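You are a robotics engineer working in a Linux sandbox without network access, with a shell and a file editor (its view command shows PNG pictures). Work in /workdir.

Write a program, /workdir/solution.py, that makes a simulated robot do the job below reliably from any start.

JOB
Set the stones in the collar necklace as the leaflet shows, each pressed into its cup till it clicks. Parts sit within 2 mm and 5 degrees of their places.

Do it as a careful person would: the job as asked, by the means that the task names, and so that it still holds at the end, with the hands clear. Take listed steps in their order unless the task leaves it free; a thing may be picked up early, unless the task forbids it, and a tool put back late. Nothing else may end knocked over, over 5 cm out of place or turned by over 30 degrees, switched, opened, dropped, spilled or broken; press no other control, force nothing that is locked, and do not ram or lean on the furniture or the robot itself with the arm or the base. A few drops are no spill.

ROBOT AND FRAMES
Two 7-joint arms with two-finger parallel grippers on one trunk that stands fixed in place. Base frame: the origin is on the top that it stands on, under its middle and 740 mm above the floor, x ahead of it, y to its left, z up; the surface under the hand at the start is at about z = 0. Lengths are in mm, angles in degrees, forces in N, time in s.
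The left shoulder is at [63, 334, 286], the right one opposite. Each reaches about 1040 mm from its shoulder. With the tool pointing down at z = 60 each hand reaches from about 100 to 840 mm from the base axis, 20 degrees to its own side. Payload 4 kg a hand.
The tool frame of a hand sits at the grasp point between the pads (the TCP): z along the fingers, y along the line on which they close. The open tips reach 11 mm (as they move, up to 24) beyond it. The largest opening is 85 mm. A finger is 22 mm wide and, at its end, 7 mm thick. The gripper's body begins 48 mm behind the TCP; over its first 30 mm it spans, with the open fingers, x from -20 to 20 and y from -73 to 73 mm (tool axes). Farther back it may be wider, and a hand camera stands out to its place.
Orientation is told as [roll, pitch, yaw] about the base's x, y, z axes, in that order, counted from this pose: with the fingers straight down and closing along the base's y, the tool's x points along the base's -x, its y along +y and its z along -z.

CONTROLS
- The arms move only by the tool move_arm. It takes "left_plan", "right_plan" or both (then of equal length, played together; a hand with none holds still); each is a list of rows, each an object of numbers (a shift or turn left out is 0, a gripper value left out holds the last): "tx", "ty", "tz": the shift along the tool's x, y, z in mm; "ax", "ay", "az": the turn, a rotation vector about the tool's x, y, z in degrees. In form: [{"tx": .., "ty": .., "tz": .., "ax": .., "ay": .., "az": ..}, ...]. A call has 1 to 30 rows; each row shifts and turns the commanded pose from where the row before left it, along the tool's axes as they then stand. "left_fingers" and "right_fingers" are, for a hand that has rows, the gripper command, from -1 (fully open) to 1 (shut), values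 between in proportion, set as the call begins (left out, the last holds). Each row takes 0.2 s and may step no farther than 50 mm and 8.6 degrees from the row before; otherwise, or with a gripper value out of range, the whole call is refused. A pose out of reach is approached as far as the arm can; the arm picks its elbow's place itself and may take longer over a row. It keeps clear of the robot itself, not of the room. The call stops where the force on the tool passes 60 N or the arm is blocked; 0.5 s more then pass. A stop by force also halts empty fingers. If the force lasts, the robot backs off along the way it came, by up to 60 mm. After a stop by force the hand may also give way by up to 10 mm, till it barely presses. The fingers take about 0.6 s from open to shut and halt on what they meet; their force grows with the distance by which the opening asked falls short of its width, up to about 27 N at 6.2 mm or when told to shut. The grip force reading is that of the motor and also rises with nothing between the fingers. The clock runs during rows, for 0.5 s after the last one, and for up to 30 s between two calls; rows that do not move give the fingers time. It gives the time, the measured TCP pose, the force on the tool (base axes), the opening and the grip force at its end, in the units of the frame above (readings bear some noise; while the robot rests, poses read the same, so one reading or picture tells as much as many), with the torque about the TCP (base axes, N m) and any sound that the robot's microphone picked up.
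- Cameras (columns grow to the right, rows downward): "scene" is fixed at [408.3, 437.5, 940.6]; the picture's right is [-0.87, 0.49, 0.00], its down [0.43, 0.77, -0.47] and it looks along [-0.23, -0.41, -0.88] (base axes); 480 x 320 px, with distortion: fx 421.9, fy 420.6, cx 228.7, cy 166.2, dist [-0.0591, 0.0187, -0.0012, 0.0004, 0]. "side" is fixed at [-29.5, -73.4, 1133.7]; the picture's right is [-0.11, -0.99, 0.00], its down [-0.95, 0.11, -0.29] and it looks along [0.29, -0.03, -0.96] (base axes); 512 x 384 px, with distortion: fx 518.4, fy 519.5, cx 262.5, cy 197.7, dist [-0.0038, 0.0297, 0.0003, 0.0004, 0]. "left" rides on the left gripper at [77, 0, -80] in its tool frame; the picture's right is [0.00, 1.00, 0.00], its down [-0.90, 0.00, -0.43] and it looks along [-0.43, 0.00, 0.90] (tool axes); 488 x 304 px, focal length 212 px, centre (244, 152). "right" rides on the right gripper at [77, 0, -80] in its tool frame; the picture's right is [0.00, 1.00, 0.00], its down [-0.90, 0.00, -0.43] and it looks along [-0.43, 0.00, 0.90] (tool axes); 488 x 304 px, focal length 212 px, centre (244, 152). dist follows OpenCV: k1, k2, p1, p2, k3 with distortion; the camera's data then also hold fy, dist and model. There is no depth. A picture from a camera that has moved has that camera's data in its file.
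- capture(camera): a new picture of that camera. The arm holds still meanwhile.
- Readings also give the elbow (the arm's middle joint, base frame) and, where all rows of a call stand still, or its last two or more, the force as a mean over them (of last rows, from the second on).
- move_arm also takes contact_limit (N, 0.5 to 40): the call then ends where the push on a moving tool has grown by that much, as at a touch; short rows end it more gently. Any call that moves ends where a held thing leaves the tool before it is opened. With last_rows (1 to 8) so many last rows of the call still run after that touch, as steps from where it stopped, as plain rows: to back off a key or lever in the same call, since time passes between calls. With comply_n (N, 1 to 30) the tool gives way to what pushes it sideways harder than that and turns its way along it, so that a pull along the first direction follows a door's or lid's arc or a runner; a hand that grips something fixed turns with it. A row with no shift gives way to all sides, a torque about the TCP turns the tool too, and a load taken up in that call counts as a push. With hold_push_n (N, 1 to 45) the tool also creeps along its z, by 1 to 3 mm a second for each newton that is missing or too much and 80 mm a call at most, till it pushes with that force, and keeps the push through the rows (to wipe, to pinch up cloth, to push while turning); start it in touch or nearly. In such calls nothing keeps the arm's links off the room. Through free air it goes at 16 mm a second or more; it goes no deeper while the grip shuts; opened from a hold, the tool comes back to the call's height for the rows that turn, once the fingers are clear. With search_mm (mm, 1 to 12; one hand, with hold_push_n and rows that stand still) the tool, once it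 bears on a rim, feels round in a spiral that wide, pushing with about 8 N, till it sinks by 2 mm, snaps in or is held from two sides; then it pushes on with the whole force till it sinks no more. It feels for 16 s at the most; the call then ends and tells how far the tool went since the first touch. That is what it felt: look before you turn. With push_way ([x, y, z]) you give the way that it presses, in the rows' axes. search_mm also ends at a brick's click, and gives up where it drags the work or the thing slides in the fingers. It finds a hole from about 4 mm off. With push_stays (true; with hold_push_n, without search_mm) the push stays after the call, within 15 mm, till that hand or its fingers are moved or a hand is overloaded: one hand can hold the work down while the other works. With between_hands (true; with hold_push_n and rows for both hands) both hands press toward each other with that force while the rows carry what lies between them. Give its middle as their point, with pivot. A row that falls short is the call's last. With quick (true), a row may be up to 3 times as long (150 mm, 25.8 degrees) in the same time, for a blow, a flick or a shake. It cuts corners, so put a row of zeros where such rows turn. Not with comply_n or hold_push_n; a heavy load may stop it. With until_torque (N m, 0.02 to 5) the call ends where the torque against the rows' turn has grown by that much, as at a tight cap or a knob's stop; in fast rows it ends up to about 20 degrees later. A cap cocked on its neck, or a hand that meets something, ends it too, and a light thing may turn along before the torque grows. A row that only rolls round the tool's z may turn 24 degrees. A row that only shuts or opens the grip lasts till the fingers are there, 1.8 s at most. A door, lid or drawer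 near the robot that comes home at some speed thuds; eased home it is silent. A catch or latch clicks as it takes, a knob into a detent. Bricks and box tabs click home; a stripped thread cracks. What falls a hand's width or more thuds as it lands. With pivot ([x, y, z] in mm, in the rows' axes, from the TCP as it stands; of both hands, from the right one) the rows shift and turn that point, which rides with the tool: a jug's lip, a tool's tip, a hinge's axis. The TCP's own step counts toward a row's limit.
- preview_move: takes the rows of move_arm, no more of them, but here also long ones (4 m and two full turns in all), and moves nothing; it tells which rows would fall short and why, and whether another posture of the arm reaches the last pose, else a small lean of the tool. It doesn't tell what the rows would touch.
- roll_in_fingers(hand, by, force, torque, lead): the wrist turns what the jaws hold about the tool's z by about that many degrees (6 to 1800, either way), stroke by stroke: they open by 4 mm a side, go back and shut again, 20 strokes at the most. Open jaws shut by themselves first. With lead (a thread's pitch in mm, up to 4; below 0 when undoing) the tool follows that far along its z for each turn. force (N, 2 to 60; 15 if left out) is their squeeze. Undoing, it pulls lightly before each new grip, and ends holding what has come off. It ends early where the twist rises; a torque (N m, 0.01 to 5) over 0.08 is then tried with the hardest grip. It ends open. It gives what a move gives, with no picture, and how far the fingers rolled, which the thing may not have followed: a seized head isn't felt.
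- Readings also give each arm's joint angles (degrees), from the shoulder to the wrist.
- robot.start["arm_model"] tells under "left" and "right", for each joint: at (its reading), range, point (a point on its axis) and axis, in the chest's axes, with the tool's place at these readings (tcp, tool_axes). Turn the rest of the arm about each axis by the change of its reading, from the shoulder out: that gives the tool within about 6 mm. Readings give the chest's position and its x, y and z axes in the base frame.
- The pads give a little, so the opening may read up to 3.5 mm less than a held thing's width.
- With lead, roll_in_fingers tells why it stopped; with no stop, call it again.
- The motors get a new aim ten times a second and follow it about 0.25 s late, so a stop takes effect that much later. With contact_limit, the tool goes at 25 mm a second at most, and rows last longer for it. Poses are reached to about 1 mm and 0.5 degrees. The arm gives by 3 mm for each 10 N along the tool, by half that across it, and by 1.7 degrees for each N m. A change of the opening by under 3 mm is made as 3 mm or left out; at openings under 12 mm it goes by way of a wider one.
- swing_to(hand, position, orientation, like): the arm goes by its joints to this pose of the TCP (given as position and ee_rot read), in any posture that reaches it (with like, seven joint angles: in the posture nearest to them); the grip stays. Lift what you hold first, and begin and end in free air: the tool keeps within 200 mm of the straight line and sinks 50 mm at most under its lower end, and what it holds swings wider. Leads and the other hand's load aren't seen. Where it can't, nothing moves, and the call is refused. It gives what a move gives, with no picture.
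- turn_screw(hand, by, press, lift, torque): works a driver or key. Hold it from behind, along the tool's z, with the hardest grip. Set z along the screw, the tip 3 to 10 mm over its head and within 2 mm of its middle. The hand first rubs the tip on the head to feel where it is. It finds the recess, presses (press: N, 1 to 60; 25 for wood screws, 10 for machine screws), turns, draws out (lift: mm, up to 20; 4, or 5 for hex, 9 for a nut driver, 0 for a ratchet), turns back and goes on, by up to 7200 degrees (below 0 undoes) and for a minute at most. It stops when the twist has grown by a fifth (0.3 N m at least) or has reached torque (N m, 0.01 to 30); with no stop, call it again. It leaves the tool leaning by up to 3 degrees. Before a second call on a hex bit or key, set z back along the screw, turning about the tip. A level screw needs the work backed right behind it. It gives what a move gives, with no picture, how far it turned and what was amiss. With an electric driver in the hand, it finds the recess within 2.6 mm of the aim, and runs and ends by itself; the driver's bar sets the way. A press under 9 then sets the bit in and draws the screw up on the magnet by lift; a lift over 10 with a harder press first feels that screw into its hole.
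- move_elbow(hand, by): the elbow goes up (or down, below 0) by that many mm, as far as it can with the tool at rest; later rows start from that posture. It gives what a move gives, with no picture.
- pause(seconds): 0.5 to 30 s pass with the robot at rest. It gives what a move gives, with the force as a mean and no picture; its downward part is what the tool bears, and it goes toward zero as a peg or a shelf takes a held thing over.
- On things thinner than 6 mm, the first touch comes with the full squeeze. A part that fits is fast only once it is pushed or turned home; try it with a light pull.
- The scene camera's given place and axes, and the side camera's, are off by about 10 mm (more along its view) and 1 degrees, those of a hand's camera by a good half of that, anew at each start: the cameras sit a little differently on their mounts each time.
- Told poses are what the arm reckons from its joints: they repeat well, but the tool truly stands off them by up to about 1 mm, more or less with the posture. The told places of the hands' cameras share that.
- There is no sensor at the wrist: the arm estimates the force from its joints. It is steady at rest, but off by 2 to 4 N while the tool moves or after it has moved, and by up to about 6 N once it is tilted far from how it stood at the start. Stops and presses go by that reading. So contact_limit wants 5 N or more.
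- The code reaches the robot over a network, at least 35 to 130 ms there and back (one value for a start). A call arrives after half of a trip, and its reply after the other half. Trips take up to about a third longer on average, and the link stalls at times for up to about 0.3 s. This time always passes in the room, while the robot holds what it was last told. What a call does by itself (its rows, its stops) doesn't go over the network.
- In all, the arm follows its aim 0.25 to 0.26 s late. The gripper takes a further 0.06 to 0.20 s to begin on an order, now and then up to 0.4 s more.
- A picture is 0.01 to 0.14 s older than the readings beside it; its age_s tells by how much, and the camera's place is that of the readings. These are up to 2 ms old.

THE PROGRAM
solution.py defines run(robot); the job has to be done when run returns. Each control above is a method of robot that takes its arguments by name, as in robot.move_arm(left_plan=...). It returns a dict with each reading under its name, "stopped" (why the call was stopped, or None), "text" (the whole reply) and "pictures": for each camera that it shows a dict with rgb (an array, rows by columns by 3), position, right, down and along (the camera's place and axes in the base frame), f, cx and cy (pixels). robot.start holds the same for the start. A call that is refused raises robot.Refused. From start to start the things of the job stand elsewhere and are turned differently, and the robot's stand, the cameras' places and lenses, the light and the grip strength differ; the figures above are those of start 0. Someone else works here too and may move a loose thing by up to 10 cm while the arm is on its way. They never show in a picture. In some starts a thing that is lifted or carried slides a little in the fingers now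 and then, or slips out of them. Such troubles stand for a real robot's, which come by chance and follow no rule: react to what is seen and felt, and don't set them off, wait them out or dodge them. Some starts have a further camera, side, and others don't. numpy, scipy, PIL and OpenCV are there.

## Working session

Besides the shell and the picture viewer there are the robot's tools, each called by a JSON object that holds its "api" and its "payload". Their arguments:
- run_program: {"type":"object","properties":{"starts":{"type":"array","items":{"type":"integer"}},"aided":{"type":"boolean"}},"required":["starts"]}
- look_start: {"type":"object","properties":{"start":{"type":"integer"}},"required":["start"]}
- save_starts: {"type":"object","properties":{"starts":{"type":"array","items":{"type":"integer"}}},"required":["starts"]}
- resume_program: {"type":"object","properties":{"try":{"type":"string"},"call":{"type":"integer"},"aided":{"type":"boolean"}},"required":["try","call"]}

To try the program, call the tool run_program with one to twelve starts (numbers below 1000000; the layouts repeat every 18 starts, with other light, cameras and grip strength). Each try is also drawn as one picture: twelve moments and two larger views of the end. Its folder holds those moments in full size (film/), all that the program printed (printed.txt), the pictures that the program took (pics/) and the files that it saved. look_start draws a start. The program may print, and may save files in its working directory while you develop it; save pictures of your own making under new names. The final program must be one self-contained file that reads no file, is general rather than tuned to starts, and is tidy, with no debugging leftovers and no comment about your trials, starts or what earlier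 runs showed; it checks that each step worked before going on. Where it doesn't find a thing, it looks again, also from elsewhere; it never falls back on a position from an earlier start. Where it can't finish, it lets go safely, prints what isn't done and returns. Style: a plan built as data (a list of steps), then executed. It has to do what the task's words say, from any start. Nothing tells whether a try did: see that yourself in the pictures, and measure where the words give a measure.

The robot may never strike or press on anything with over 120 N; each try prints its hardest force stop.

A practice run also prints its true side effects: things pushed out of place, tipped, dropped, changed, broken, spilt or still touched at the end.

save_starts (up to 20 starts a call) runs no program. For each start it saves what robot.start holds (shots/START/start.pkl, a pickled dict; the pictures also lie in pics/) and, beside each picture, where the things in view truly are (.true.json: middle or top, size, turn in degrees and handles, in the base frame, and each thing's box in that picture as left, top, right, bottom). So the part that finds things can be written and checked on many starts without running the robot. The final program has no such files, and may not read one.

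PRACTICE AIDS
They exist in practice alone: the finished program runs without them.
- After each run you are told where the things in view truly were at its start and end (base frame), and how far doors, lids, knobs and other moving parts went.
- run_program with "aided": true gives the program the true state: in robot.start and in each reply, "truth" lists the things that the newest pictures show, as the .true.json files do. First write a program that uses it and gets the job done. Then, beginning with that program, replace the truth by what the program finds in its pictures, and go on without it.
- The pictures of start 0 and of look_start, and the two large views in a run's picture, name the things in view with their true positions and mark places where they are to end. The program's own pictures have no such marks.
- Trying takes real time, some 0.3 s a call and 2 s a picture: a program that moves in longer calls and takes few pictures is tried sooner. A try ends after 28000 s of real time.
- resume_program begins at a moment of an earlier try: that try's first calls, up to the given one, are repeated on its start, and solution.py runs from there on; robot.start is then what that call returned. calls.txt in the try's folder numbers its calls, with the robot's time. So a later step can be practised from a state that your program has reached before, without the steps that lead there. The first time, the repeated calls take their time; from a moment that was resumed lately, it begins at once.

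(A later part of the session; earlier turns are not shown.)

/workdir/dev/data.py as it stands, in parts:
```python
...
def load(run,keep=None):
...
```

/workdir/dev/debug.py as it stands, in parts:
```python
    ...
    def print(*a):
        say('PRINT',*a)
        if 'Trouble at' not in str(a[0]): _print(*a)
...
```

{"api": "run_program", "payload": {"starts": [57,61,63,65,70,71,73,74,76,78,85,87], "aided": true}}

```text
start 57: the program ran to its end; ended at 562 s after 450 calls; force stops 0; side effects: none; picture: runs/025_start57/film.png
truly, at the start (base frame, mm): pearl stone middle [234.0, 262.0, 6.0], turned 155.0 degrees; round stone middle [246.0, -301.0, 16.0], turned 7.0 degrees; pearl stone middle [171.0, 210.0, 6.0], turned 91.0 degrees; round stone middle [168.0, -256.0, 6.0], turned 117.0 degrees; pearl stone middle [175.0, -5.0, 6.0], turned -173.0 degrees; round stone middle [233.0, -429.0, 16.0], turned -31.0 degrees; pearl stone middle [259.0, 219.0, 16.0], turned 171.0 degrees; oval stone middle [244.0, 146.0, 16.0], turned -107.0 degrees; square stone middle [136.0, 75.0, 6.0], turned -105.0 degrees; oval stone middle [287.0, -377.0, 16.0], turned -124.0 degrees; oval stone middle [287.0, -429.0, 16.0], turned -131.0 degrees; square stone middle [162.0, 147.0, 6.0], turned 137.0 degrees; oval stone middle [233.0, -377.0, 16.0], turned -145.0 degrees; hexagon stone middle [250.0, 73.0, 16.0], turned -60.0 degrees; teardrop stone middle [288.0, -273.0, 16.0], turned -88.0 degrees; necklace leaflet middle [610.0, -122.0, 133.0], turned -91.0 degrees
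truly, at the end (base frame, mm): pearl stone middle [376.0, -46.0, 30.0], turned 121.0 degrees; round stone middle [329.0, -117.0, 30.0], turned 30.0 degrees; pearl stone middle [376.0, -188.0, 30.0], turned 32.0 degrees; round stone middle [351.0, -171.0, 30.0], turned 149.0 degrees; pearl stone middle [335.0, -146.0, 30.0], turned 140.0 degrees; round stone middle [351.0, -63.0, 30.0], turned -90.0 degrees; pearl stone middle [335.0, -88.0, 30.0], turned 145.0 degrees; oval stone middle [302.0, -138.0, 30.0], turned -89.0 degrees; square stone middle [318.0, -175.0, 30.0], turned -180.0 degrees; oval stone middle [302.0, -97.0, 30.0], turned -91.0 degrees; oval stone middle [346.0, -29.0, 30.0], turned -90.0 degrees; square stone middle [318.0, -59.0, 30.0], turned -180.0 degrees; oval stone middle [346.0, -205.0, 30.0], turned 91.0 degrees; hexagon stone middle [273.0, -117.0, 30.0], turned -90.0 degrees; teardrop stone middle [237.0, -117.0, 30.0], turned -90.0 degrees; collar necklace middle [346.0, -117.0, 25.0], turned -90.0 degrees
All stones are set.

start 61: the program ran to its end; ended at 658 s after 532 calls; force stops 0; side effects: none; picture: runs/025_start61/film.png
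truly, at the start (base frame, mm): pearl stone middle [169.0, 83.0, 6.0], turned -156.0 degrees; round stone middle [166.0, -264.0, 6.0], turned -128.0 degrees; pearl stone middle [137.0, 119.0, 6.0], turned 14.0 degrees; round stone middle [258.0, -317.0, 16.0], turned 90.0 degrees; pearl stone middle [186.0, 164.0, 6.0], turned 173.0 degrees; round stone middle [233.0, -429.0, 16.0], turned -31.0 degrees; pearl stone middle [192.0, 298.0, 6.0], turned -114.0 degrees; oval stone middle [271.0, 228.0, 16.0], turned 34.0 degrees; square stone middle [324.0, 142.0, 16.0], turned 42.0 degrees; oval stone middle [287.0, -377.0, 16.0], turned -124.0 degrees; oval stone middle [287.0, -429.0, 16.0], turned -131.0 degrees; square stone middle [248.0, 181.0, 16.0], turned -7.0 degrees; oval stone middle [233.0, -377.0, 16.0], turned -145.0 degrees; hexagon stone middle [325.0, 216.0, 16.0], turned 94.0 degrees; teardrop stone middle [288.0, -273.0, 16.0], turned -88.0 degrees; necklace leaflet middle [615.0, -96.0, 133.0], turned -90.0 degrees
truly, at the end (base frame, mm): pearl stone middle [334.0, -147.0, 30.0], turned 177.0 degrees; round stone middle [350.0, -172.0, 30.0], turned -90.0 degrees; pearl stone middle [374.0, -47.0, 30.0], turned -30.0 degrees; round stone middle [328.0, -118.0, 30.0], turned 91.0 degrees; pearl stone middle [334.0, -89.0, 30.0], turned 141.0 degrees; round stone middle [350.0, -64.0, 30.0], turned -89.0 degrees; pearl stone middle [374.0, -189.0, 30.0], turned -157.0 degrees; oval stone middle [345.0, -206.0, 30.0], turned 91.0 degrees; square stone middle [316.0, -177.0, 30.0], turned 89.0 degrees; oval stone middle [301.0, -139.0, 30.0], turned -90.0 degrees; oval stone middle [345.0, -31.0, 30.0], turned -90.0 degrees; square stone middle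 [316.0, -60.0, 30.0], turned 0.0 degrees; oval stone middle [301.0, -98.0, 30.0], turned 92.0 degrees; hexagon stone middle [272.0, -118.0, 30.0], turned 30.0 degrees; teardrop stone middle [236.0, -118.0, 30.0], turned -90.0 degrees; collar necklace middle [345.0, -118.0, 25.0], turned -90.0 degrees
All stones are set.

start 63: the program ran to its end; ended at 639 s after 490 calls; force stops 0; side effects: none; picture: runs/025_start63/film.png
truly, at the start (base frame, mm): pearl stone middle [236.0, 25.0, 16.0], turned -166.0 degrees; round stone middle [126.0, -289.0, 6.0], turned -53.0 degrees; pearl stone middle [268.0, 53.0, 16.0], turned -176.0 degrees; round stone middle [261.0, -336.0, 16.0], turned -154.0 degrees; pearl stone middle [141.0, 251.0, 6.0], turned 53.0 degrees; round stone middle [233.0, -429.0, 16.0], turned -31.0 degrees; pearl stone middle [303.0, 198.0, 16.0], turned -83.0 degrees; oval stone middle [160.0, 124.0, 6.0], turned -101.0 degrees; square stone middle [234.0, 202.0, 16.0], turned -106.0 degrees; oval stone middle [287.0, -377.0, 16.0], turned -124.0 degrees; oval stone middle [287.0, -429.0, 16.0], turned -131.0 degrees; square stone middle [279.0, 297.0, 6.0], turned 131.0 degrees; oval stone middle [233.0, -377.0, 16.0], turned -145.0 degrees; hexagon stone middle [216.0, 103.0, 16.0], turned 101.0 degrees; teardrop stone middle [288.0, -273.0, 16.0], turned -88.0 degrees; polishing cloth middle [368.0, -625.0, 18.0], its own corners [[276.0, -570.0, 11.0], [274.0, -638.0, 8.0], [445.0, -659.0, 1.0], [460.0, -559.0, 2.0]], 27% lying open
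truly, at the end (base frame, mm): pearl stone middle [335.0, -146.0, 30.0], turned 164.0 degrees; round stone middle [351.0, -171.0, 30.0], turned -61.0 degrees; pearl stone middle [335.0, -88.0, 30.0], turned 152.0 degrees; round stone middle [329.0, -117.0, 30.0], turned -151.0 degrees; pearl stone middle [376.0, -46.0, 30.0], turned 6.0 degrees; round stone middle [352.0, -63.0, 30.0], turned -90.0 degrees; pearl stone middle [375.0, -188.0, 30.0], turned -128.0 degrees; oval stone middle [302.0, -137.0, 30.0], turned -90.0 degrees; square stone middle [317.0, -175.0, 30.0], turned -90.0 degrees; oval stone middle [303.0, -96.0, 30.0], turned -90.0 degrees; oval stone middle [347.0, -29.0, 30.0], turned -91.0 degrees; square stone middle [318.0, -58.0, 30.0], turned 180.0 degrees; oval stone middle [346.0, -205.0, 30.0], turned 91.0 degrees; hexagon stone middle [273.0, -116.0, 30.0], turned 89.0 degrees; teardrop stone middle [237.0, -116.0, 30.0], turned -91.0 degrees; collar necklace middle [346.0, -117.0, 25.0], turned -90.0 degrees
All stones are set.

start 65: the program ran to its end; ended at 655 s after 474 calls; force stops 0; side effects: none; picture: runs/025_start65/film.png
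truly, at the start (base frame, mm): pearl stone middle [133.0, 149.0, 6.0], turned 89.0 degrees; round stone middle [278.0, -324.0, 16.0], turned 67.0 degrees; pearl stone middle [152.0, -10.0, 6.0], turned 154.0 degrees; round stone middle [150.0, -281.0, 6.0], turned -49.0 degrees; pearl stone middle [246.0, 56.0, 16.0], turned 25.0 degrees; pearl stone middle [156.0, 33.0, 6.0], turned 129.0 degrees; oval stone middle [171.0, 164.0, 6.0], turned 31.0 degrees; square stone middle [163.0, 273.0, 6.0], turned -61.0 degrees; oval stone middle [287.0, -377.0, 16.0], turned -124.0 degrees; oval stone middle [287.0, -429.0, 16.0], turned -131.0 degrees; square stone middle [167.0, 84.0, 6.0], turned -53.0 degrees; oval stone middle [233.0, -377.0, 16.0], turned -145.0 degrees; hexagon stone middle [266.0, 256.0, 6.0], turned -13.0 degrees; teardrop stone middle [288.0, -273.0, 16.0], turned -88.0 degrees; collar necklace middle [344.0, -118.0, 25.0], turned -90.0 degrees; necklace leaflet middle [631.0, -200.0, 133.0], turned -91.0 degrees
truly, at the end (base frame, mm): pearl stone middle [374.0, -47.0, 30.0], turned 57.0 degrees; round stone middle [328.0, -118.0, 30.0], turned 91.0 degrees; pearl stone middle [333.0, -147.0, 30.0], turned 158.0 degrees; round stone middle [350.0, -172.0, 30.0], turned -91.0 degrees; pearl stone middle [333.0, -89.0, 30.0], turned 23.0 degrees; round stone middle [350.0, -64.0, 30.0], turned -90.0 degrees; pearl stone middle [374.0, -189.0, 30.0], turned 143.0 degrees; oval stone middle [344.0, -205.0, 30.0], turned -88.0 degrees; square stone middle [316.0, -59.0, 30.0], turned -91.0 degrees; oval stone middle [301.0, -138.0, 30.0], turned -88.0 degrees; oval stone middle [344.0, -30.0, 30.0], turned -90.0 degrees; square stone middle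 [316.0, -176.0, 30.0], turned -180.0 degrees; oval stone middle [301.0, -97.0, 30.0], turned 90.0 degrees; hexagon stone middle [272.0, -118.0, 30.0], turned -90.0 degrees; teardrop stone middle [236.0, -118.0, 30.0], turned -90.0 degrees; collar necklace middle [344.0, -118.0, 25.0], turned -90.0 degrees
All stones are set.

start 70: the program ran to its end; ended at 595 s after 472 calls; force stops 0; side effects: none; picture: runs/025_start70/film.png
truly, at the start (base frame, mm): pearl stone middle [230.0, 149.0, 16.0], turned 22.0 degrees; round stone middle [99.0, -249.0, 6.0], turned 150.0 degrees; pearl stone middle [329.0, 225.0, 16.0], turned -33.0 degrees; round stone middle [232.0, -304.0, 16.0], turned 166.0 degrees; pearl stone middle [323.0, 263.0, 6.0], turned 51.0 degrees; round stone middle [233.0, -429.0, 16.0], turned -31.0 degrees; pearl stone middle [160.0, 252.0, 6.0], turned 108.0 degrees; oval stone middle [179.0, 154.0, 6.0], turned 36.0 degrees; square stone middle [145.0, 24.0, 6.0], turned 107.0 degrees; oval stone middle [287.0, -377.0, 16.0], turned -124.0 degrees; oval stone middle [287.0, -429.0, 16.0], turned -131.0 degrees; square stone middle [144.0, 80.0, 6.0], turned 66.0 degrees; oval stone middle [233.0, -377.0, 16.0], turned -145.0 degrees; hexagon stone middle [207.0, 23.0, 16.0], turned 66.0 degrees; teardrop stone middle [288.0, -273.0, 16.0], turned -88.0 degrees; polishing cloth middle [368.0, -625.0, 18.0], its own corners [[276.0, -570.0, 11.0], [274.0, -638.0, 8.0], [445.0, -659.0, 1.0], [460.0, -559.0, 2.0]], 27% lying open
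truly, at the end (base frame, mm): pearl stone middle [333.0, -147.0, 30.0], turned -8.0 degrees; round stone middle [349.0, -172.0, 30.0], turned 179.0 degrees; pearl stone middle [333.0, -89.0, 30.0], turned -45.0 degrees; round stone middle [327.0, -118.0, 30.0], turned -180.0 degrees; pearl stone middle [373.0, -189.0, 30.0], turned 5.0 degrees; round stone middle [349.0, -64.0, 30.0], turned -90.0 degrees; pearl stone middle [373.0, -47.0, 30.0], turned 79.0 degrees; oval stone middle [344.0, -206.0, 30.0], turned 91.0 degrees; square stone middle [315.0, -176.0, 30.0], turned 90.0 degrees; oval stone middle [300.0, -138.0, 30.0], turned -89.0 degrees; oval stone middle [344.0, -30.0, 30.0], turned -90.0 degrees; square stone middle [315.0, -60.0, 30.0], turned 90.0 degrees; oval stone middle [300.0, -98.0, 30.0], turned -90.0 degrees; hexagon stone middle [271.0, -118.0, 30.0], turned 92.0 degrees; teardrop stone middle [235.0, -118.0, 30.0], turned -90.0 degrees; collar necklace middle [344.0, -118.0, 25.0], turned -90.0 degrees
All stones are set.

start 71: the program ran to its end; ended at 674 s after 531 calls; force stops 0; side effects: none; picture: runs/025_start71/film.png
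truly, at the start (base frame, mm): pearl stone middle [335.0, 269.0, 6.0], turned -98.0 degrees; round stone middle [156.0, -326.0, 6.0], turned -17.0 degrees; pearl stone middle [326.0, 149.0, 16.0], turned -49.0 degrees; round stone middle [148.0, -273.0, 6.0], turned 26.0 degrees; pearl stone middle [236.0, 48.0, 16.0], turned -53.0 degrees; round stone middle [233.0, -429.0, 16.0], turned -31.0 degrees; pearl stone middle [161.0, 149.0, 6.0], turned 46.0 degrees; oval stone middle [150.0, 96.0, 6.0], turned 100.0 degrees; square stone middle [188.0, 272.0, 6.0], turned -22.0 degrees; oval stone middle [287.0, -377.0, 16.0], turned -124.0 degrees; oval stone middle [287.0, -429.0, 16.0], turned -131.0 degrees; square stone middle [319.0, 213.0, 16.0], turned -22.0 degrees; oval stone middle [233.0, -377.0, 16.0], turned -145.0 degrees; hexagon stone middle [173.0, 49.0, 6.0], turned -82.0 degrees; teardrop stone middle [288.0, -273.0, 16.0], turned -88.0 degrees; polishing cloth middle [368.0, -625.0, 18.0], its own corners [[276.0, -570.0, 11.0], [274.0, -638.0, 8.0], [445.0, -659.0, 1.0], [460.0, -559.0, 2.0]], 27% lying open
truly, at the end (base frame, mm): pearl stone middle [373.0, -47.0, 30.0], turned -114.0 degrees; round stone middle [349.0, -172.0, 30.0], turned 0.0 degrees; pearl stone middle [333.0, -89.0, 30.0], turned -60.0 degrees; round stone middle [327.0, -118.0, 30.0], turned -91.0 degrees; pearl stone middle [333.0, -147.0, 30.0], turned -96.0 degrees; round stone middle [349.0, -64.0, 30.0], turned -91.0 degrees; pearl stone middle [373.0, -189.0, 30.0], turned 0.0 degrees; oval stone middle [300.0, -139.0, 30.0], turned 90.0 degrees; square stone middle [315.0, -60.0, 30.0], turned -90.0 degrees; oval stone middle [300.0, -98.0, 30.0], turned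 -90.0 degrees; oval stone middle [344.0, -31.0, 30.0], turned -92.0 degrees; square stone middle [315.0, -177.0, 30.0], turned 0.0 degrees; oval stone middle [344.0, -206.0, 30.0], turned 91.0 degrees; hexagon stone middle [271.0, -118.0, 30.0], turned -90.0 degrees; teardrop stone middle [235.0, -118.0, 30.0], turned -90.0 degrees; collar necklace middle [344.0, -118.0, 25.0], turned -90.0 degrees
All stones are set.

start 73: the program ran to its end; ended at 678 s after 515 calls; force stops 0; side effects: none; picture: runs/025_start73/film.png
truly, at the start (base frame, mm): pearl stone middle [142.0, 237.0, 6.0], turned 88.0 degrees; round stone middle [135.0, -259.0, 6.0], turned -120.0 degrees; pearl stone middle [238.0, 157.0, 16.0], turned 21.0 degrees; round stone middle [211.0, -272.0, 16.0], turned -52.0 degrees; pearl stone middle [214.0, 112.0, 16.0], turned -90.0 degrees; round stone middle [233.0, -429.0, 16.0], turned -31.0 degrees; pearl stone middle [207.0, 49.0, 16.0], turned -22.0 degrees; oval stone middle [226.0, 254.0, 6.0], turned 57.0 degrees; square stone middle [283.0, 273.0, 6.0], turned 130.0 degrees; oval stone middle [287.0, -377.0, 16.0], turned -124.0 degrees; oval stone middle [287.0, -429.0, 16.0], turned -131.0 degrees; square stone middle [168.0, 46.0, 6.0], turned 107.0 degrees; oval stone middle [233.0, -377.0, 16.0], turned -145.0 degrees; hexagon stone middle [133.0, 127.0, 6.0], turned 62.0 degrees; teardrop stone middle [288.0, -273.0, 16.0], turned -88.0 degrees; necklace leaflet middle [601.0, -122.0, 133.0], turned -89.0 degrees
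truly, at the end (base frame, mm): pearl stone middle [374.0, -48.0, 30.0], turned 47.0 degrees; round stone middle [350.0, -173.0, 30.0], turned -180.0 degrees; pearl stone middle [334.0, -90.0, 30.0], turned -8.0 degrees; round stone middle [328.0, -119.0, 30.0], turned -30.0 degrees; pearl stone middle [375.0, -190.0, 30.0], turned -148.0 degrees; round stone middle [350.0, -65.0, 30.0], turned -89.0 degrees; pearl stone middle [334.0, -148.0, 30.0], turned -56.0 degrees; oval stone middle [345.0, -31.0, 30.0], turned 90.0 degrees; square stone middle [316.0, -61.0, 30.0], turned -179.0 degrees; oval stone middle [301.0, -140.0, 30.0], turned -90.0 degrees; oval stone middle [345.0, -207.0, 30.0], turned -89.0 degrees; square stone middle [317.0, -177.0, 30.0], turned 91.0 degrees; oval stone middle [301.0, -99.0, 30.0], turned -90.0 degrees; hexagon stone middle [272.0, -119.0, 30.0], turned 30.0 degrees; teardrop stone middle [236.0, -119.0, 30.0], turned -90.0 degrees; collar necklace middle [345.0, -119.0, 25.0], turned -90.0 degrees
All stones are set.

start 74: the program ran to its end; ended at 702 s after 544 calls; force stops 0; side effects: none; picture: runs/025_start74/film.png
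truly, at the start (base frame, mm): pearl stone middle [225.0, 227.0, 16.0], turned 72.0 degrees; round stone middle [218.0, -300.0, 16.0], turned 168.0 degrees; pearl stone middle [178.0, 277.0, 6.0], turned 28.0 degrees; round stone middle [106.0, -249.0, 6.0], turned 176.0 degrees; pearl stone middle [180.0, 244.0, 6.0], turned -81.0 degrees; round stone middle [233.0, -429.0, 16.0], turned -31.0 degrees; pearl stone middle [136.0, 35.0, 6.0], turned 51.0 degrees; oval stone middle [306.0, 275.0, 6.0], turned 143.0 degrees; square stone middle [179.0, 122.0, 6.0], turned 42.0 degrees; oval stone middle [287.0, -377.0, 16.0], turned -124.0 degrees; oval stone middle [287.0, -429.0, 16.0], turned -131.0 degrees; square stone middle [156.0, 106.0, 6.0], turned 81.0 degrees; oval stone middle [233.0, -377.0, 16.0], turned -145.0 degrees; hexagon stone middle [274.0, 210.0, 16.0], turned -117.0 degrees; teardrop stone middle [288.0, -273.0, 16.0], turned -88.0 degrees; necklace leaflet middle [619.0, -113.0, 133.0], turned -92.0 degrees
truly, at the end (base frame, mm): pearl stone middle [334.0, -89.0, 30.0], turned 29.0 degrees; round stone middle [328.0, -118.0, 30.0], turned 180.0 degrees; pearl stone middle [374.0, -47.0, 30.0], turned 0.0 degrees; round stone middle [350.0, -173.0, 30.0], turned 150.0 degrees; pearl stone middle [375.0, -189.0, 30.0], turned -139.0 degrees; round stone middle [350.0, -64.0, 30.0], turned -89.0 degrees; pearl stone middle [334.0, -148.0, 30.0], turned 3.0 degrees; oval stone middle [344.0, -31.0, 30.0], turned 91.0 degrees; square stone middle [316.0, -60.0, 30.0], turned 91.0 degrees; oval stone middle [301.0, -139.0, 30.0], turned -90.0 degrees; oval stone middle [345.0, -206.0, 30.0], turned -88.0 degrees; square stone middle [317.0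, -177.0, 30.0], turned 90.0 degrees; oval stone middle [301.0, -98.0, 30.0], turned 92.0 degrees; hexagon stone middle [272.0, -119.0, 30.0], turned -150.0 degrees; teardrop stone middle [236.0, -119.0, 30.0], turned -90.0 degrees; collar necklace middle [345.0, -118.0, 25.0], turned -90.0 degrees
All stones are set.

start 76: the program ran to its end; ended at 605 s after 476 calls; force stops 0; side effects: none; picture: runs/025_start76/film.png
truly, at the start (base frame, mm): pearl stone middle [226.0, 17.0, 16.0], turned -129.0 degrees; round stone middle [94.0, -232.0, 6.0], turned 128.0 degrees; pearl stone middle [190.0, 89.0, 7.0], turned 95.0 degrees; round stone middle [136.0, -268.0, 6.0], turned -137.0 degrees; pearl stone middle [144.0, 31.0, 6.0], turned 85.0 degrees; round stone middle [233.0, -429.0, 16.0], turned -31.0 degrees; pearl stone middle [248.0, 274.0, 6.0], turned 81.0 degrees; oval stone middle [158.0, -7.0, 6.0], turned 8.0 degrees; square stone middle [337.0, 231.0, 16.0], turned 139.0 degrees; oval stone middle [287.0, -377.0, 16.0], turned -124.0 degrees; oval stone middle [287.0, -429.0, 16.0], turned -131.0 degrees; square stone middle [228.0, 203.0, 16.0], turned 106.0 degrees; oval stone middle [233.0, -377.0, 16.0], turned -145.0 degrees; hexagon stone middle [337.0, 144.0, 16.0], turned 23.0 degrees; teardrop stone middle [288.0, -273.0, 16.0], turned -88.0 degrees; necklace leaflet middle [616.0, -119.0, 133.0], turned -86.0 degrees
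truly, at the end (base frame, mm): pearl stone middle [335.0, -86.0, 30.0], turned -144.0 degrees; round stone middle [351.0, -170.0, 30.0], turned 59.0 degrees; pearl stone middle [376.0, -45.0, 30.0], turned -45.0 degrees; round stone middle [329.0, -115.0, 30.0], turned -60.0 degrees; pearl stone middle [375.0, -187.0, 30.0], turned 40.0 degrees; round stone middle [351.0, -61.0, 30.0], turned -91.0 degrees; pearl stone middle [334.0, -145.0, 30.0], turned 34.0 degrees; oval stone middle [302.0, -136.0, 30.0], turned 89.0 degrees; square stone middle [318.0, -57.0, 30.0], turned 179.0 degrees; oval stone middle [302.0, -95.0, 30.0], turned -91.0 degrees; oval stone middle [346.0, -28.0, 30.0], turned -91.0 degrees; square stone middle [317.0, -174.0, 30.0], turned 90.0 degrees; oval stone middle [345.0, -203.0, 30.0], turned 90.0 degrees; hexagon stone middle [273.0, -115.0, 30.0], turned -30.0 degrees; teardrop stone middle [237.0, -115.0, 30.0], turned -90.0 degrees; collar necklace middle [346.0, -116.0, 25.0], turned -90.0 degrees
All stones are set.

start 78: the program ran to its end; ended at 674 s after 510 calls; force stops 0; side effects: none; picture: runs/025_start78/film.png
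truly, at the start (base frame, mm): pearl stone middle [221.0, 181.0, 16.0], turned -176.0 degrees; round stone middle [153.0, -303.0, 6.0], turned -63.0 degrees; pearl stone middle [139.0, 107.0, 6.0], turned 87.0 degrees; round stone middle [127.0, -255.0, 6.0], turned -45.0 degrees; pearl stone middle [298.0, 258.0, 6.0], turned -146.0 degrees; round stone middle [233.0, -429.0, 16.0], turned -31.0 degrees; pearl stone middle [170.0, 156.0, 6.0], turned -35.0 degrees; oval stone middle [157.0, 21.0, 6.0], turned 165.0 degrees; square stone middle [136.0, 258.0, 6.0], turned -152.0 degrees; oval stone middle [287.0, -377.0, 16.0], turned -124.0 degrees; oval stone middle [287.0, -429.0, 16.0], turned -131.0 degrees; square stone middle [149.0, 70.0, 6.0], turned -50.0 degrees; oval stone middle [233.0, -377.0, 16.0], turned -145.0 degrees; hexagon stone middle [196.0, 226.0, 11.0], turned 86.0 degrees; teardrop stone middle [288.0, -273.0, 16.0], turned -88.0 degrees; necklace leaflet middle [614.0, -151.0, 133.0], turned -89.0 degrees
truly, at the end (base frame, mm): pearl stone middle [334.0, -87.0, 30.0], turned 153.0 degrees; round stone middle [350.0, -171.0, 30.0], turned -91.0 degrees; pearl stone middle [374.0, -188.0, 30.0], turned 15.0 degrees; round stone middle [328.0, -117.0, 30.0], turned -180.0 degrees; pearl stone middle [375.0, -46.0, 30.0], turned -162.0 degrees; round stone middle [350.0, -63.0, 30.0], turned -90.0 degrees; pearl stone middle [334.0, -146.0, 30.0], turned -83.0 degrees; oval stone middle [301.0, -137.0, 30.0], turned 91.0 degrees; square stone middle [317.0, -58.0, 30.0], turned 180.0 degrees; oval stone middle [301.0, -96.0, 30.0], turned -90.0 degrees; oval stone middle [345.0, -29.0, 30.0], turned -90.0 degrees; square stone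 middle [316.0, -175.0, 30.0], turned -90.0 degrees; oval stone middle [345.0, -204.0, 30.0], turned 90.0 degrees; hexagon stone middle [272.0, -117.0, 30.0], turned 89.0 degrees; teardrop stone middle [236.0, -116.0, 30.0], turned -90.0 degrees; collar necklace middle [345.0, -117.0, 25.0], turned -90.0 degrees
All stones are set.

start 85: the program ran to its end; ended at 688 s after 520 calls; force stops 0; side effects: none; picture: runs/025_start85/film.png
truly, at the start (base frame, mm): pearl stone middle [253.0, 260.0, 6.0], turned 5.0 degrees; round stone middle [179.0, -322.0, 6.0], turned -140.0 degrees; pearl stone middle [280.0, 132.0, 16.0], turned 52.0 degrees; round stone middle [147.0, -291.0, 6.0], turned -22.0 degrees; pearl stone middle [194.0, 64.0, 6.0], turned -176.0 degrees; round stone middle [233.0, -429.0, 16.0], turned -31.0 degrees; pearl stone middle [157.0, 121.0, 6.0], turned -129.0 degrees; oval stone middle [164.0, 252.0, 6.0], turned -124.0 degrees; square stone middle [212.0, 102.0, 16.0], turned 164.0 degrees; oval stone middle [287.0, -377.0, 16.0], turned -124.0 degrees; oval stone middle [287.0, -429.0, 16.0], turned -131.0 degrees; square stone middle [323.0, 285.0, 6.0], turned 108.0 degrees; oval stone middle [233.0, -377.0, 16.0], turned -145.0 degrees; hexagon stone middle [211.0, 251.0, 6.0], turned -84.0 degrees; teardrop stone middle [288.0, -273.0, 16.0], turned -88.0 degrees; polishing cloth middle [368.0, -625.0, 18.0], its own corners [[276.0, -570.0, 11.0], [274.0, -638.0, 8.0], [445.0, -659.0, 1.0], [460.0, -559.0, 2.0]], 27% lying open
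truly, at the end (base frame, mm): pearl stone middle [373.0, -45.0, 30.0], turned -26.0 degrees; round stone middle [349.0, -62.0, 30.0], turned 0.0 degrees; pearl stone middle [333.0, -87.0, 30.0], turned 36.0 degrees; round stone middle [327.0, -116.0, 30.0], turned -121.0 degrees; pearl stone middle [333.0, -145.0, 30.0], turned 145.0 degrees; round stone middle [349.0, -170.0, 30.0], turned 0.0 degrees; pearl stone middle [373.0, -187.0, 30.0], turned 168.0 degrees; oval stone middle [344.0, -28.0, 30.0], turned -89.0 degrees; square stone middle [315.0, -174.0, 30.0], turned -179.0 degrees; oval stone middle [300.0, -136.0, 30.0], turned -90.0 degrees; oval stone middle [344.0, -203.0, 30.0], turned -90.0 degrees; square stone middle [315.0, -58.0, 30.0], turned 90.0 degrees; oval stone middle [300.0, -95.0, 30.0], turned 90.0 degrees; hexagon stone middle [271.0, -116.0, 30.0], turned 31.0 degrees; teardrop stone middle [235.0, -116.0, 30.0], turned -90.0 degrees; collar necklace middle [344.0, -116.0, 25.0], turned -90.0 degrees
All stones are set.

start 87: the program ran to its end; ended at 739 s after 530 calls; force stops 0; side effects: none; picture: runs/025_start87/film.png
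truly, at the start (base frame, mm): pearl stone middle [130.0, 92.0, 6.0], turned 78.0 degrees; round stone middle [107.0, -241.0, 6.0], turned -33.0 degrees; pearl stone middle [122.0, 139.0, 6.0], turned 177.0 degrees; round stone middle [13.0, -241.0, 6.0], turned -164.0 degrees; pearl stone middle [191.0, 264.0, 7.0], turned 177.0 degrees; pearl stone middle [120.0, 192.0, 6.0], turned -98.0 degrees; oval stone middle [157.0, 196.0, 16.0], turned -124.0 degrees; square stone middle [280.0, 111.0, 16.0], turned 5.0 degrees; oval stone middle [237.0, -377.0, 16.0], turned -124.0 degrees; oval stone middle [237.0, -429.0, 16.0], turned -131.0 degrees; square stone middle [230.0, 184.0, 16.0], turned 163.0 degrees; oval stone middle [183.0, -377.0, 16.0], turned -145.0 degrees; hexagon stone middle [269.0, 228.0, 16.0], turned 164.0 degrees; teardrop stone middle [238.0, -273.0, 16.0], turned -88.0 degrees; polishing cloth middle [318.0, -625.0, 18.0], its own corners [[226.0, -570.0, 11.0], [224.0, -638.0, 8.0], [395.0, -659.0, 1.0], [410.0, -559.0, 2.0]], 27% lying open; necklace leaflet middle [575.0, -230.0, 133.0], turned -89.0 degrees
truly, at the end (base frame, mm): pearl stone middle [327.0, -45.0, 30.0], turned 0.0 degrees; round stone middle [281.0, -116.0, 30.0], turned 179.0 degrees; pearl stone middle [286.0, -146.0, 30.0], turned 120.0 degrees; round stone middle [302.0, -171.0, 30.0], turned -151.0 degrees; pearl stone middle [327.0, -188.0, 30.0], turned 146.0 degrees; round stone middle [303.0, -62.0, 30.0], turned -61.0 degrees; pearl stone middle [286.0, -87.0, 30.0], turned -143.0 degrees; oval stone middle [297.0, -204.0, 30.0], turned -89.0 degrees; square stone middle [269.0, -175.0, 30.0], turned -90.0 degrees; oval stone middle [254.0, -137.0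, 30.0], turned 88.0 degrees; oval stone middle [298.0, -29.0, 30.0], turned 88.0 degrees; square stone middle [269.0, -58.0, 30.0], turned 180.0 degrees; oval stone middle [254.0, -96.0, 30.0], turned -90.0 degrees; hexagon stone middle [225.0, -116.0, 30.0], turned 149.0 degrees; teardrop stone middle [189.0, -116.0, 30.0], turned -90.0 degrees; collar necklace middle [297.0, -116.0, 25.0], turned -90.0 degrees
All stones are set.
```

```bash
cd /workdir; for d in runs/025_start*; do echo "== $d made up: $(grep -c 'made up' $d/dbg.txt) hops: $(grep ' seat (' $d/dbg.txt | grep -vc 'seat (0 0 0)')"; grep -E "PRINT|stray|HEARD" $d/dbg.txt | cut -c1-190 | grep -v "All stones" | head -12; done; python - <<'E'
import pickle,numpy as np,glob
B=[]
for f in sorted(glob.glob('/workdir/runs/025_start*/log.pkl')):
    d=pickle.load(open(f,'rb'))
    for e in d['err']:
        if e[4]>1 and e[4]!=6: B.append((np.linalg.norm(e[2]),np.linalg.norm(e[3])))
B=np.array(B); print(len(B),np.percentile(B,[50,90,99,99.9,100],axis=0).T)
E
grep -h ' press ' runs/02[45]_start*/dbg.txt | grep True | python -c "
import sys,re,numpy as np
F=[float(re.findall(r'\[(.*?)\]',l)[2].split()[2]) for l in sys.stdin]; print(len(F),np.percentile(F,[0,10,50,90,99,100]))"
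```

```text
== runs/025_start57 made up: 8 hops: 2
== runs/025_start61 made up: 6 hops: 0
#75 PRINT Trouble at "step 2, set pearl": the stone doesn't lie as it did.
#94 PRINT Trouble at "step 2, set pearl": the stone doesn't lie as it did.
#174 PRINT Trouble at "step 2, set pearl": the stone doesn't lie as it did.
== runs/025_start63 made up: 7 hops: 3
#210 PRINT Trouble at "step 3, set round": the stone doesn't lie as it did.
== runs/025_start65 made up: 11 hops: 3
== runs/025_start70 made up: 14 hops: 0
== runs/025_start71 made up: 8 hops: 2
#407 PRINT Trouble at "step 5, set square": stopped in row 3 (right hand): the held thing left the tool; the commanded pose is now the measured one.
#411   stray None [289.2 -39.5 28.0] T:squa [291.0, -39.0, 28.0] y-179.0 t180
== runs/025_start73 made up: 8 hops: 0
#102 PRINT Trouble at "step 2, set pearl": the stone doesn't lie as it did.
#355 PRINT Trouble at "step 4, set oval": stopped in row 1 (left hand): the held thing left the tool; the commanded pose is now the measured one.
== runs/025_start74 made up: 11 hops: 17
#214 PRINT Trouble at "step 3, set round": the fingers didn't close on the stone's band.
== runs/025_start76 made up: 9 hops: 2
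== runs/025_start78 made up: 11 hops: 1
#78 PRINT Trouble at "step 2, set pearl": the stone doesn't lie as it did.
== runs/025_start85 made up: 10 hops: 0
== runs/025_start87 made up: 8 hops: 4
1785 [[0.79987499 1.54971755 2.75247524 4.11581729 5.09973529]
 [0.22693611 0.3591657  0.52950397 0.76035587 1.05399241]]
358 [11.9   14.97  22.3   25.4   29.986 31.1  ]
```

View /workdir/runs/025_start87/film.png

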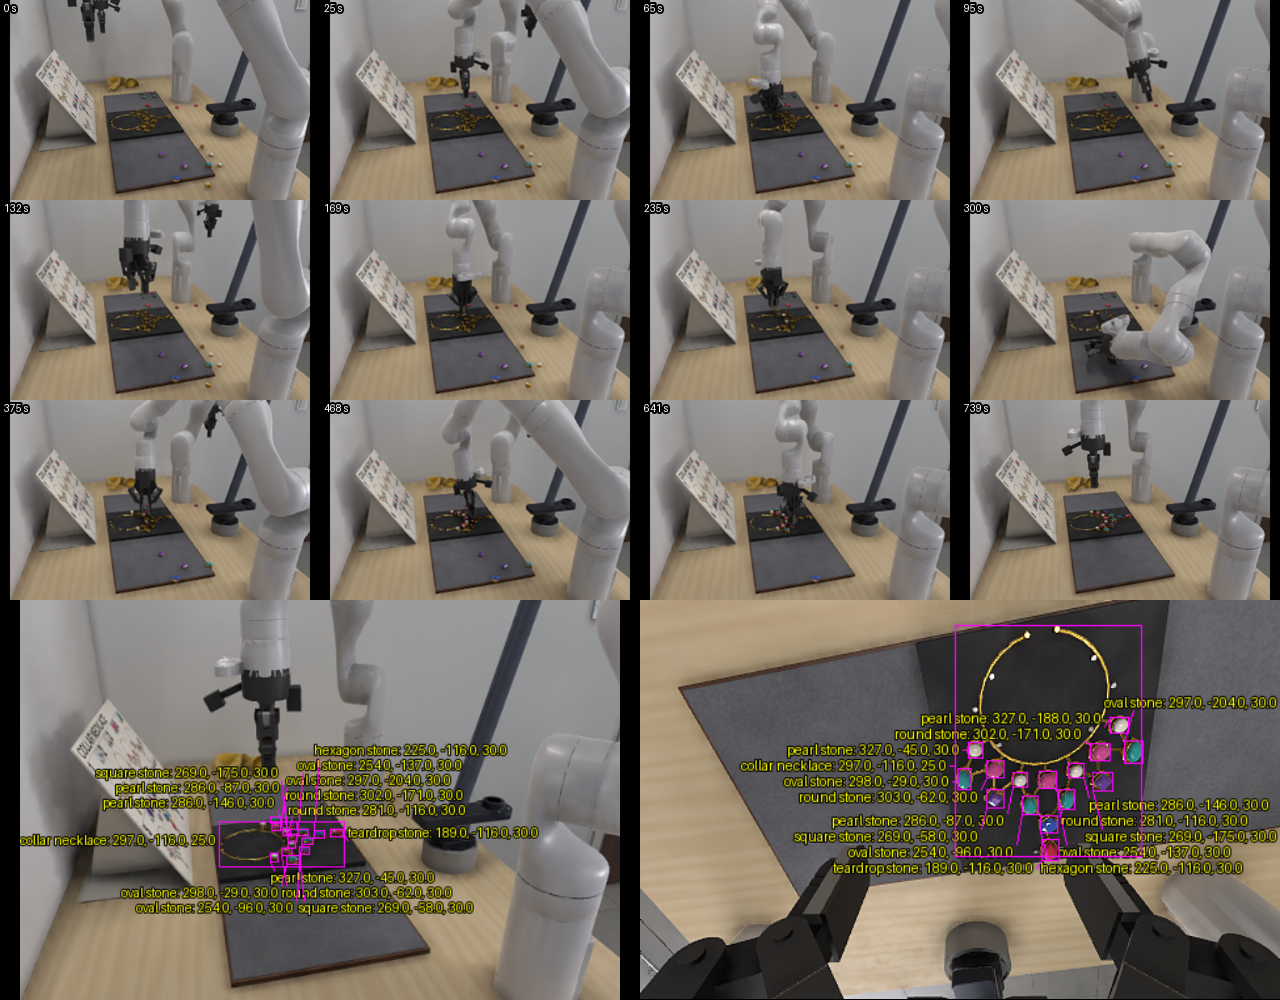

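```bash
cd /workdir; for s in 61 63 73 78; do echo "== $s"; grep -B5 -A3 "lie as it did" runs/025_start$s/dbg.txt | cut -c1-150; done; echo; grep -B8 -A8 "close on" runs/025_start74/dbg.txt | cut -c1-170; grep -E "CUP|seat|hover" runs/025_start74/dbg.txt | grep -B3 -A10 "seat (1.60" | cut -c1-140 | head -50
```

```text
== 61
#66   fit pearl 1 None T:squa [248.0, 181.0, 16.0] y-7.0 t0
#69   fit pearl 2 None T:oval [271.0, 228.0, 16.0] y34.0 t0
#69   fit pearl 1 None T:oval [271.0, 228.0, 16.0] y34.0 t0
#72   fit pearl 1 (pearl [187.5 164.0 5.20] 0.00 45.97 0.08) T:pear [186.0, 164.0, 6.0] y173.0 t0
#72   plan set ((r 2.90 0 105) (r 3.30 0 285) (r 3.70 0 135) (r 3.70 0 75) (r 3.80 -10 105) (r 3.90 0 255)) 13
#75 PRINT Trouble at "step 2, set pearl": the stone doesn't lie as it did.
#79   fit pearl 1 None T:squa [248.0, 181.0, 16.0] y-7.0 t0
#82   fit pearl 2 None T:squa [248.0, 181.0, 16.0] y-7.0 t0
#82   fit pearl 1 None T:squa [248.0, 181.0, 16.0] y-7.0 t0
--
#88   fit pearl 1 None T:squa [248.0, 181.0, 16.0] y-7.0 t0
#91   fit pearl 1 (pearl [137.8 120.2 5.20] 0.00 -149.08 0.20) T:pear [137.0, 119.0, 6.0] y14.0 t0
#91   plan set ((r 2.80 0 206) (r 2.80 0 236) (r 2.90 0 176) (r 3.00 0 266) (r 3.00 0 146) (r 3.10 0 296)) 19
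#94   fit pearl 2 (pearl [137.8 121.1 5.20] 0.00 -148.70 0.67) T:pear [137.0, 119.0, 6.0] y14.0 t0
#94   fit pearl 1 (pearl [137.8 121.1 5.20] 0.00 -29.62 0.84) T:pear [137.0, 119.0, 6.0] y14.0 t0
#94 PRINT Trouble at "step 2, set pearl": the stone doesn't lie as it did.
#98   fit pearl 1 (pearl [169.6 83.7 5.20] 0.00 75.45 0.15) T:pear [169.0, 83.0, 6.0] y-156.0 t0
#98   plan set ((r 2.70 0 225) (r 2.70 0 195) (r 2.80 0 255) (r 2.80 0 165) (r 2.90 0 285) (r 3.00 0 135)) 20
#101   fit pearl 2 (pearl [169.4 83.2 5.20] 0.00 27.39 0.22) T:pear [169.0, 83.0, 6.0] y-156.0 t0
--
#171   fit pearl 2 (pearl [192.6 298.5 5.20] 0.00 -17.54 0.82) T:pear [192.0, 298.0, 6.0] y-114.0 t0
#171   fit pearl 1 (pearl [192.6 298.5 5.20] 0.00 10.31 0.11) T:pear [192.0, 298.0, 6.0] y-114.0 t0
#171   plan set ((r 3.00 0 127) (r 3.10 0 157) (r 3.10 0 97) (r 3.20 0 187) (r 3.20 0 67) (r 3.40 0 217)) 10
#174   fit pearl 2 (pearl [194.8 299.1 5.20] 0.00 -145.67 0.69) T:pear [192.0, 298.0, 6.0] y-114.0 t0
#174   fit pearl 1 (pearl [195.0 299.2 5.20] 0.00 -154.12 0.87) T:pear [192.0, 298.0, 6.0] y-114.0 t0
#174 PRINT Trouble at "step 2, set pearl": the stone doesn't lie as it did.
#178   fit pearl 1 (pearl [193.6 299.0 5.20] 0.00 -17.90 0.30) T:pear [192.0, 298.0, 6.0] y-114.0 t0
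#178   plan set ((r 3.10 0 159) (r 3.10 0 189) (r 3.20 0 129) (r 3.20 0 219) (r 3.30 0 99) (r 3.40 0 69)) 10
#181   fit pearl 2 (pearl [193.2 298.9 5.20] 0.00 73.72 0.53) T:pear [192.0, 298.0, 6.0] y-114.0 t0
== 63
#201    press [-2.70 0.20 -10.0] [-0.12 -0.24 -0.10] [-2.70 2.60 18.1] False
#202    press [-5.43 1.78 -14.4] [-0.32 -0.04 -1.10] [0.00 1.80 21.1] True
#203 CUP round
#206   fit round 1 (round [131.7 -297.6 5.20] 0.00 7.17 0.03) T:roun [137.0, -305.0, 6.0] y-50.0 t0
#206   plan set ((l 6.10 -20 286) (l 6.90 -20 316) (l 7.00 -20 256)) 3
#210 PRINT Trouble at "step 3, set round": the stone doesn't lie as it did.
#212    preview (row 25 (row 25: the arm would meet the robot's body; short by 5.0 mm and 0.0 degrees; no clear posture reaches the last pose from her
#215   fit round 1 (round [181.6 -362.8 5.20] 0.00 13.85 0.02) T:roun [181.0, -364.0, 6.0] y-47.0 t0
#215   plan set ((l 3.80 0 229) (l 4.00 0 259) (l 4.50 0 289) (l 5.10 -10 289) (l 5.30 10 109) (l 5.70 20 109)) 8
== 73
#94   top [-0.13 0.53 -0.10] [-1.50 -1.80 11.1] 0.00
#95    press [-0.94 -0.74 -6.73] [0.24 -0.19 -1.10] [0.10 -0.80 12.9] True
#96 CUP pearl
#99   fit pearl 1 (pearl [214.3 112.0 15.2] 0.00 -147.45 0.08) T:pear [214.0, 112.0, 16.0] y-90.0 t0
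#99   plan set ((r 2.60 0 247) (r 2.60 0 277) (r 2.70 0 217) (r 2.80 0 187) (r 2.80 0 307) (r 2.90 0 157)) 20
#102 PRINT Trouble at "step 2, set pearl": the stone doesn't lie as it did.
#106   fit pearl 1 (pearl [238.2 156.7 15.2] 0.00 162.42 0.06) T:pear [238.0, 157.0, 16.0] y21.0 t0
#106   plan set ((r 2.60 0 228) (r 2.70 0 258) (r 2.80 0 288) (r 3.00 0 138) (r 3.10 0 108) (r 3.20 0 78)) 20
#109   fit pearl 2 (pearl [238.2 156.8 15.2] 0.00 29.46 0.05) T:pear [238.0, 157.0, 16.0] y21.0 t0
== 78
#68   searched [133.3 336.7 10.0] 34 14
#72   searched [304.0 -418.0 10.0] 13 15
#72 CUP pearl
#75   fit pearl 1 (pearl [137.8 107.2 5.20] 0.00 -48.33 0.05) T:pear [139.0, 107.0, 6.0] y87.0 t0
#75   plan set ((r 2.70 0 247) (r 2.90 0 217) (r 3.00 0 187) (r 3.10 0 157) (r 3.50 0 67) (r 3.50 0 276)) 19
#78 PRINT Trouble at "step 2, set pearl": the stone doesn't lie as it did.
#85   fit pearl 1 (pearl [169.5 156.2 5.20] 0.00 -2.63 0.05) T:pear [170.0, 156.0, 6.0] y-35.0 t0
#85   plan set ((r 2.80 0 235) (r 2.90 0 265) (r 2.90 0 205) (r 3.00 0 295) (r 3.00 0 175) (r 3.10 0 145)) 18
#88   fit pearl 2 (pearl [169.9 155.7 5.20] 0.00 17.27 0.04) T:pear [170.0, 156.0, 6.0] y-35.0 t0

#201 CUP round
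#204   fit round 1 (round [106.1 -249.4 5.20] 0.00 -4.10 0.02) T:roun [106.0, -249.0, 6.0] y176.0 t0
#204   plan set ((l 5.10 -10 306) (l 6.20 -20 306) (l 6.50 -20 276) (l 6.60 -20 336) (l 6.60 -10 336)) 5
#205    preview (row 21, 22 (row 21: the arm would meet the robot's body; short by 25.0 mm and 0.0 degrees; another posture of the arm reaches the last pose))
#209   fit round 2 (round [105.7 -249.8 5.20] 0.00 -4.08 0.05) T:roun [106.0, -249.0, 6.0] y176.0 t0
#209   plan set ((l 3.90 -10 306) (l 4.90 -20 306) (l 5.70 -20 336) (l 5.90 -10 336) (l 6.10 -20 276)) 5
#210    preview (row 1, 2, 3 (row 1: the arm would meet the robot's body; short by 5.0 mm and 1.0 degrees; another posture of the arm reaches the last pose))
#214   took [0.31 0.06 0.83] gap 0.00 17.39 held [8.75 -0.00 27.6] pitch -20.00 -20.00 (94.40 52.80 31.70 90.60 -61.50 50.40 -71.50)
#214 PRINT Trouble at "step 3, set round": the fingers didn't close on the stone's band.
#219    preview (row 3, 4, 5 (row 3: the arm would meet the robot's body; short by 12.0 mm and 2.0 degrees; another posture of the arm reaches the last pose))
#222   fit round 1 (round [182.9 -238.6 5.20] 0.00 -1.46 0.02) T:roun [183.0, -239.0, 6.0] y178.0 t0
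#222   plan set ((l 2.80 0 242) (l 3.00 0 271) (l 3.70 0 62) (l 4.20 -10 242) (l 4.50 -10 272) (l 4.60 0 212)) 12
#225   fit round 2 (round [182.8 -238.9 5.20] 0.00 -1.51 0.03) T:roun [183.0, -239.0, 6.0] y178.0 t0
#225   plan set ((l 2.20 0 241) (l 2.80 0 271) (l 3.50 -10 242) (l 3.70 0 61) (l 4.10 10 241) (l 4.30 -10 272)) 12
#229   took [0.09 0.01 -0.48] gap 16.80 17.39 held [2.00 0.00 26.6] pitch 0.00 0.00 (83.20 53.60 10.20 76.40 -10.60 50.80 -54.00)
#232   hover cup [0.27 -0.19 0.00] true ([2.48 0.38 20.0] 0) [1.92 0.00 20.1]
#233   above [-0.54 0.31 6.30]
#324 CUP oval
#341   hover cup [0.40 -0.39 0.00] true ([8.05 0.28 23.6] 1) [6.86 0.00 22.2]
#344   seat (0 0 0) [0.14 0.39 1.40] [-4.60 0.20 14.8]
#345   seat (1.60 0 0) [0.67 -0.01 1.20] [-2.00 0.00 15.0]
#346   seat (-1.60 0 0) [-0.23 0.05 1.40] [-6.00 -2.00 16.2]
#347   seat (0.80 1.40 0) [0.33 0.36 1.30] [-1.70 1.20 13.8]
#348   seat (-0.80 -1.40 0) [0.17 -0.53 1.30] [-5.70 -2.90 14.8]
#349   seat (0.80 -1.40 0) [0.90 -0.97 1.30] [-1.80 -2.50 14.2]
#350   seat (-0.80 1.40 0) [0.11 0.80 1.10] [-3.70 2.00 16.2]
#351   seat (3.20 0 0) [4.62 -0.12 2.90] [-3.00 0.80 19.1]
#352   seat (-3.20 0 0) [-0.87 0.48 1.30] [-5.80 -0.30 14.3]
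#360 CUP oval
#374   hover cup [0.16 -0.28 0.00] true ([3.34 0.12 21.0] 0) [2.93 0.00 21.3]
#376   seat (0 0 0) [-0.23 -0.28 -0.10] [-3.40 1.50 9.00]
--
#409 CUP square
#458   hover cup [0.28 0.06 0.00] true ([1.83 0.50 20.5] 1) [1.92 0.00 20.6]
#460   seat (0 0 0) [-0.01 -0.49 1.80] [-4.10 -0.60 12.8]
#461   seat (1.60 0 0) [0.49 -0.28 1.80] [-2.40 -3.10 14.3]
#462   seat (-1.60 0 0) [-0.57 -0.21 1.60] [-5.30 0.20 15.5]
#463   seat (0.80 1.40 0) [0.06 0.15 1.50] [-2.00 -1.30 15.9]
#464   seat (-0.80 -1.40 0) [-0.51 -0.84 1.70] [-6.60 -0.40 16.3]
#465   seat (0.80 -1.40 0) [-0.08 -0.99 1.70] [-4.80 -3.10 13.6]
#466   seat (-0.80 1.40 0) [-0.72 -0.20 1.50] [-2.90 1.30 12.4]
#467   seat (3.20 0 0) [2.68 -0.08 3.10] [-3.70 -2.90 17.3]
#468   seat (-3.20 0 0) [-3.40 -0.62 3.20] [-4.70 -2.70 18.2]
#469   seat (0.00 0.00 0.00) [-0.22 -0.56 1.60] [-2.50 -0.60 12.1]
#480 CUP teardrop
#498   hover cup [1.03 -0.67 0.00] true ([5.32 -1.27 19.1] 3) [4.67 -1.04 19.9]
```

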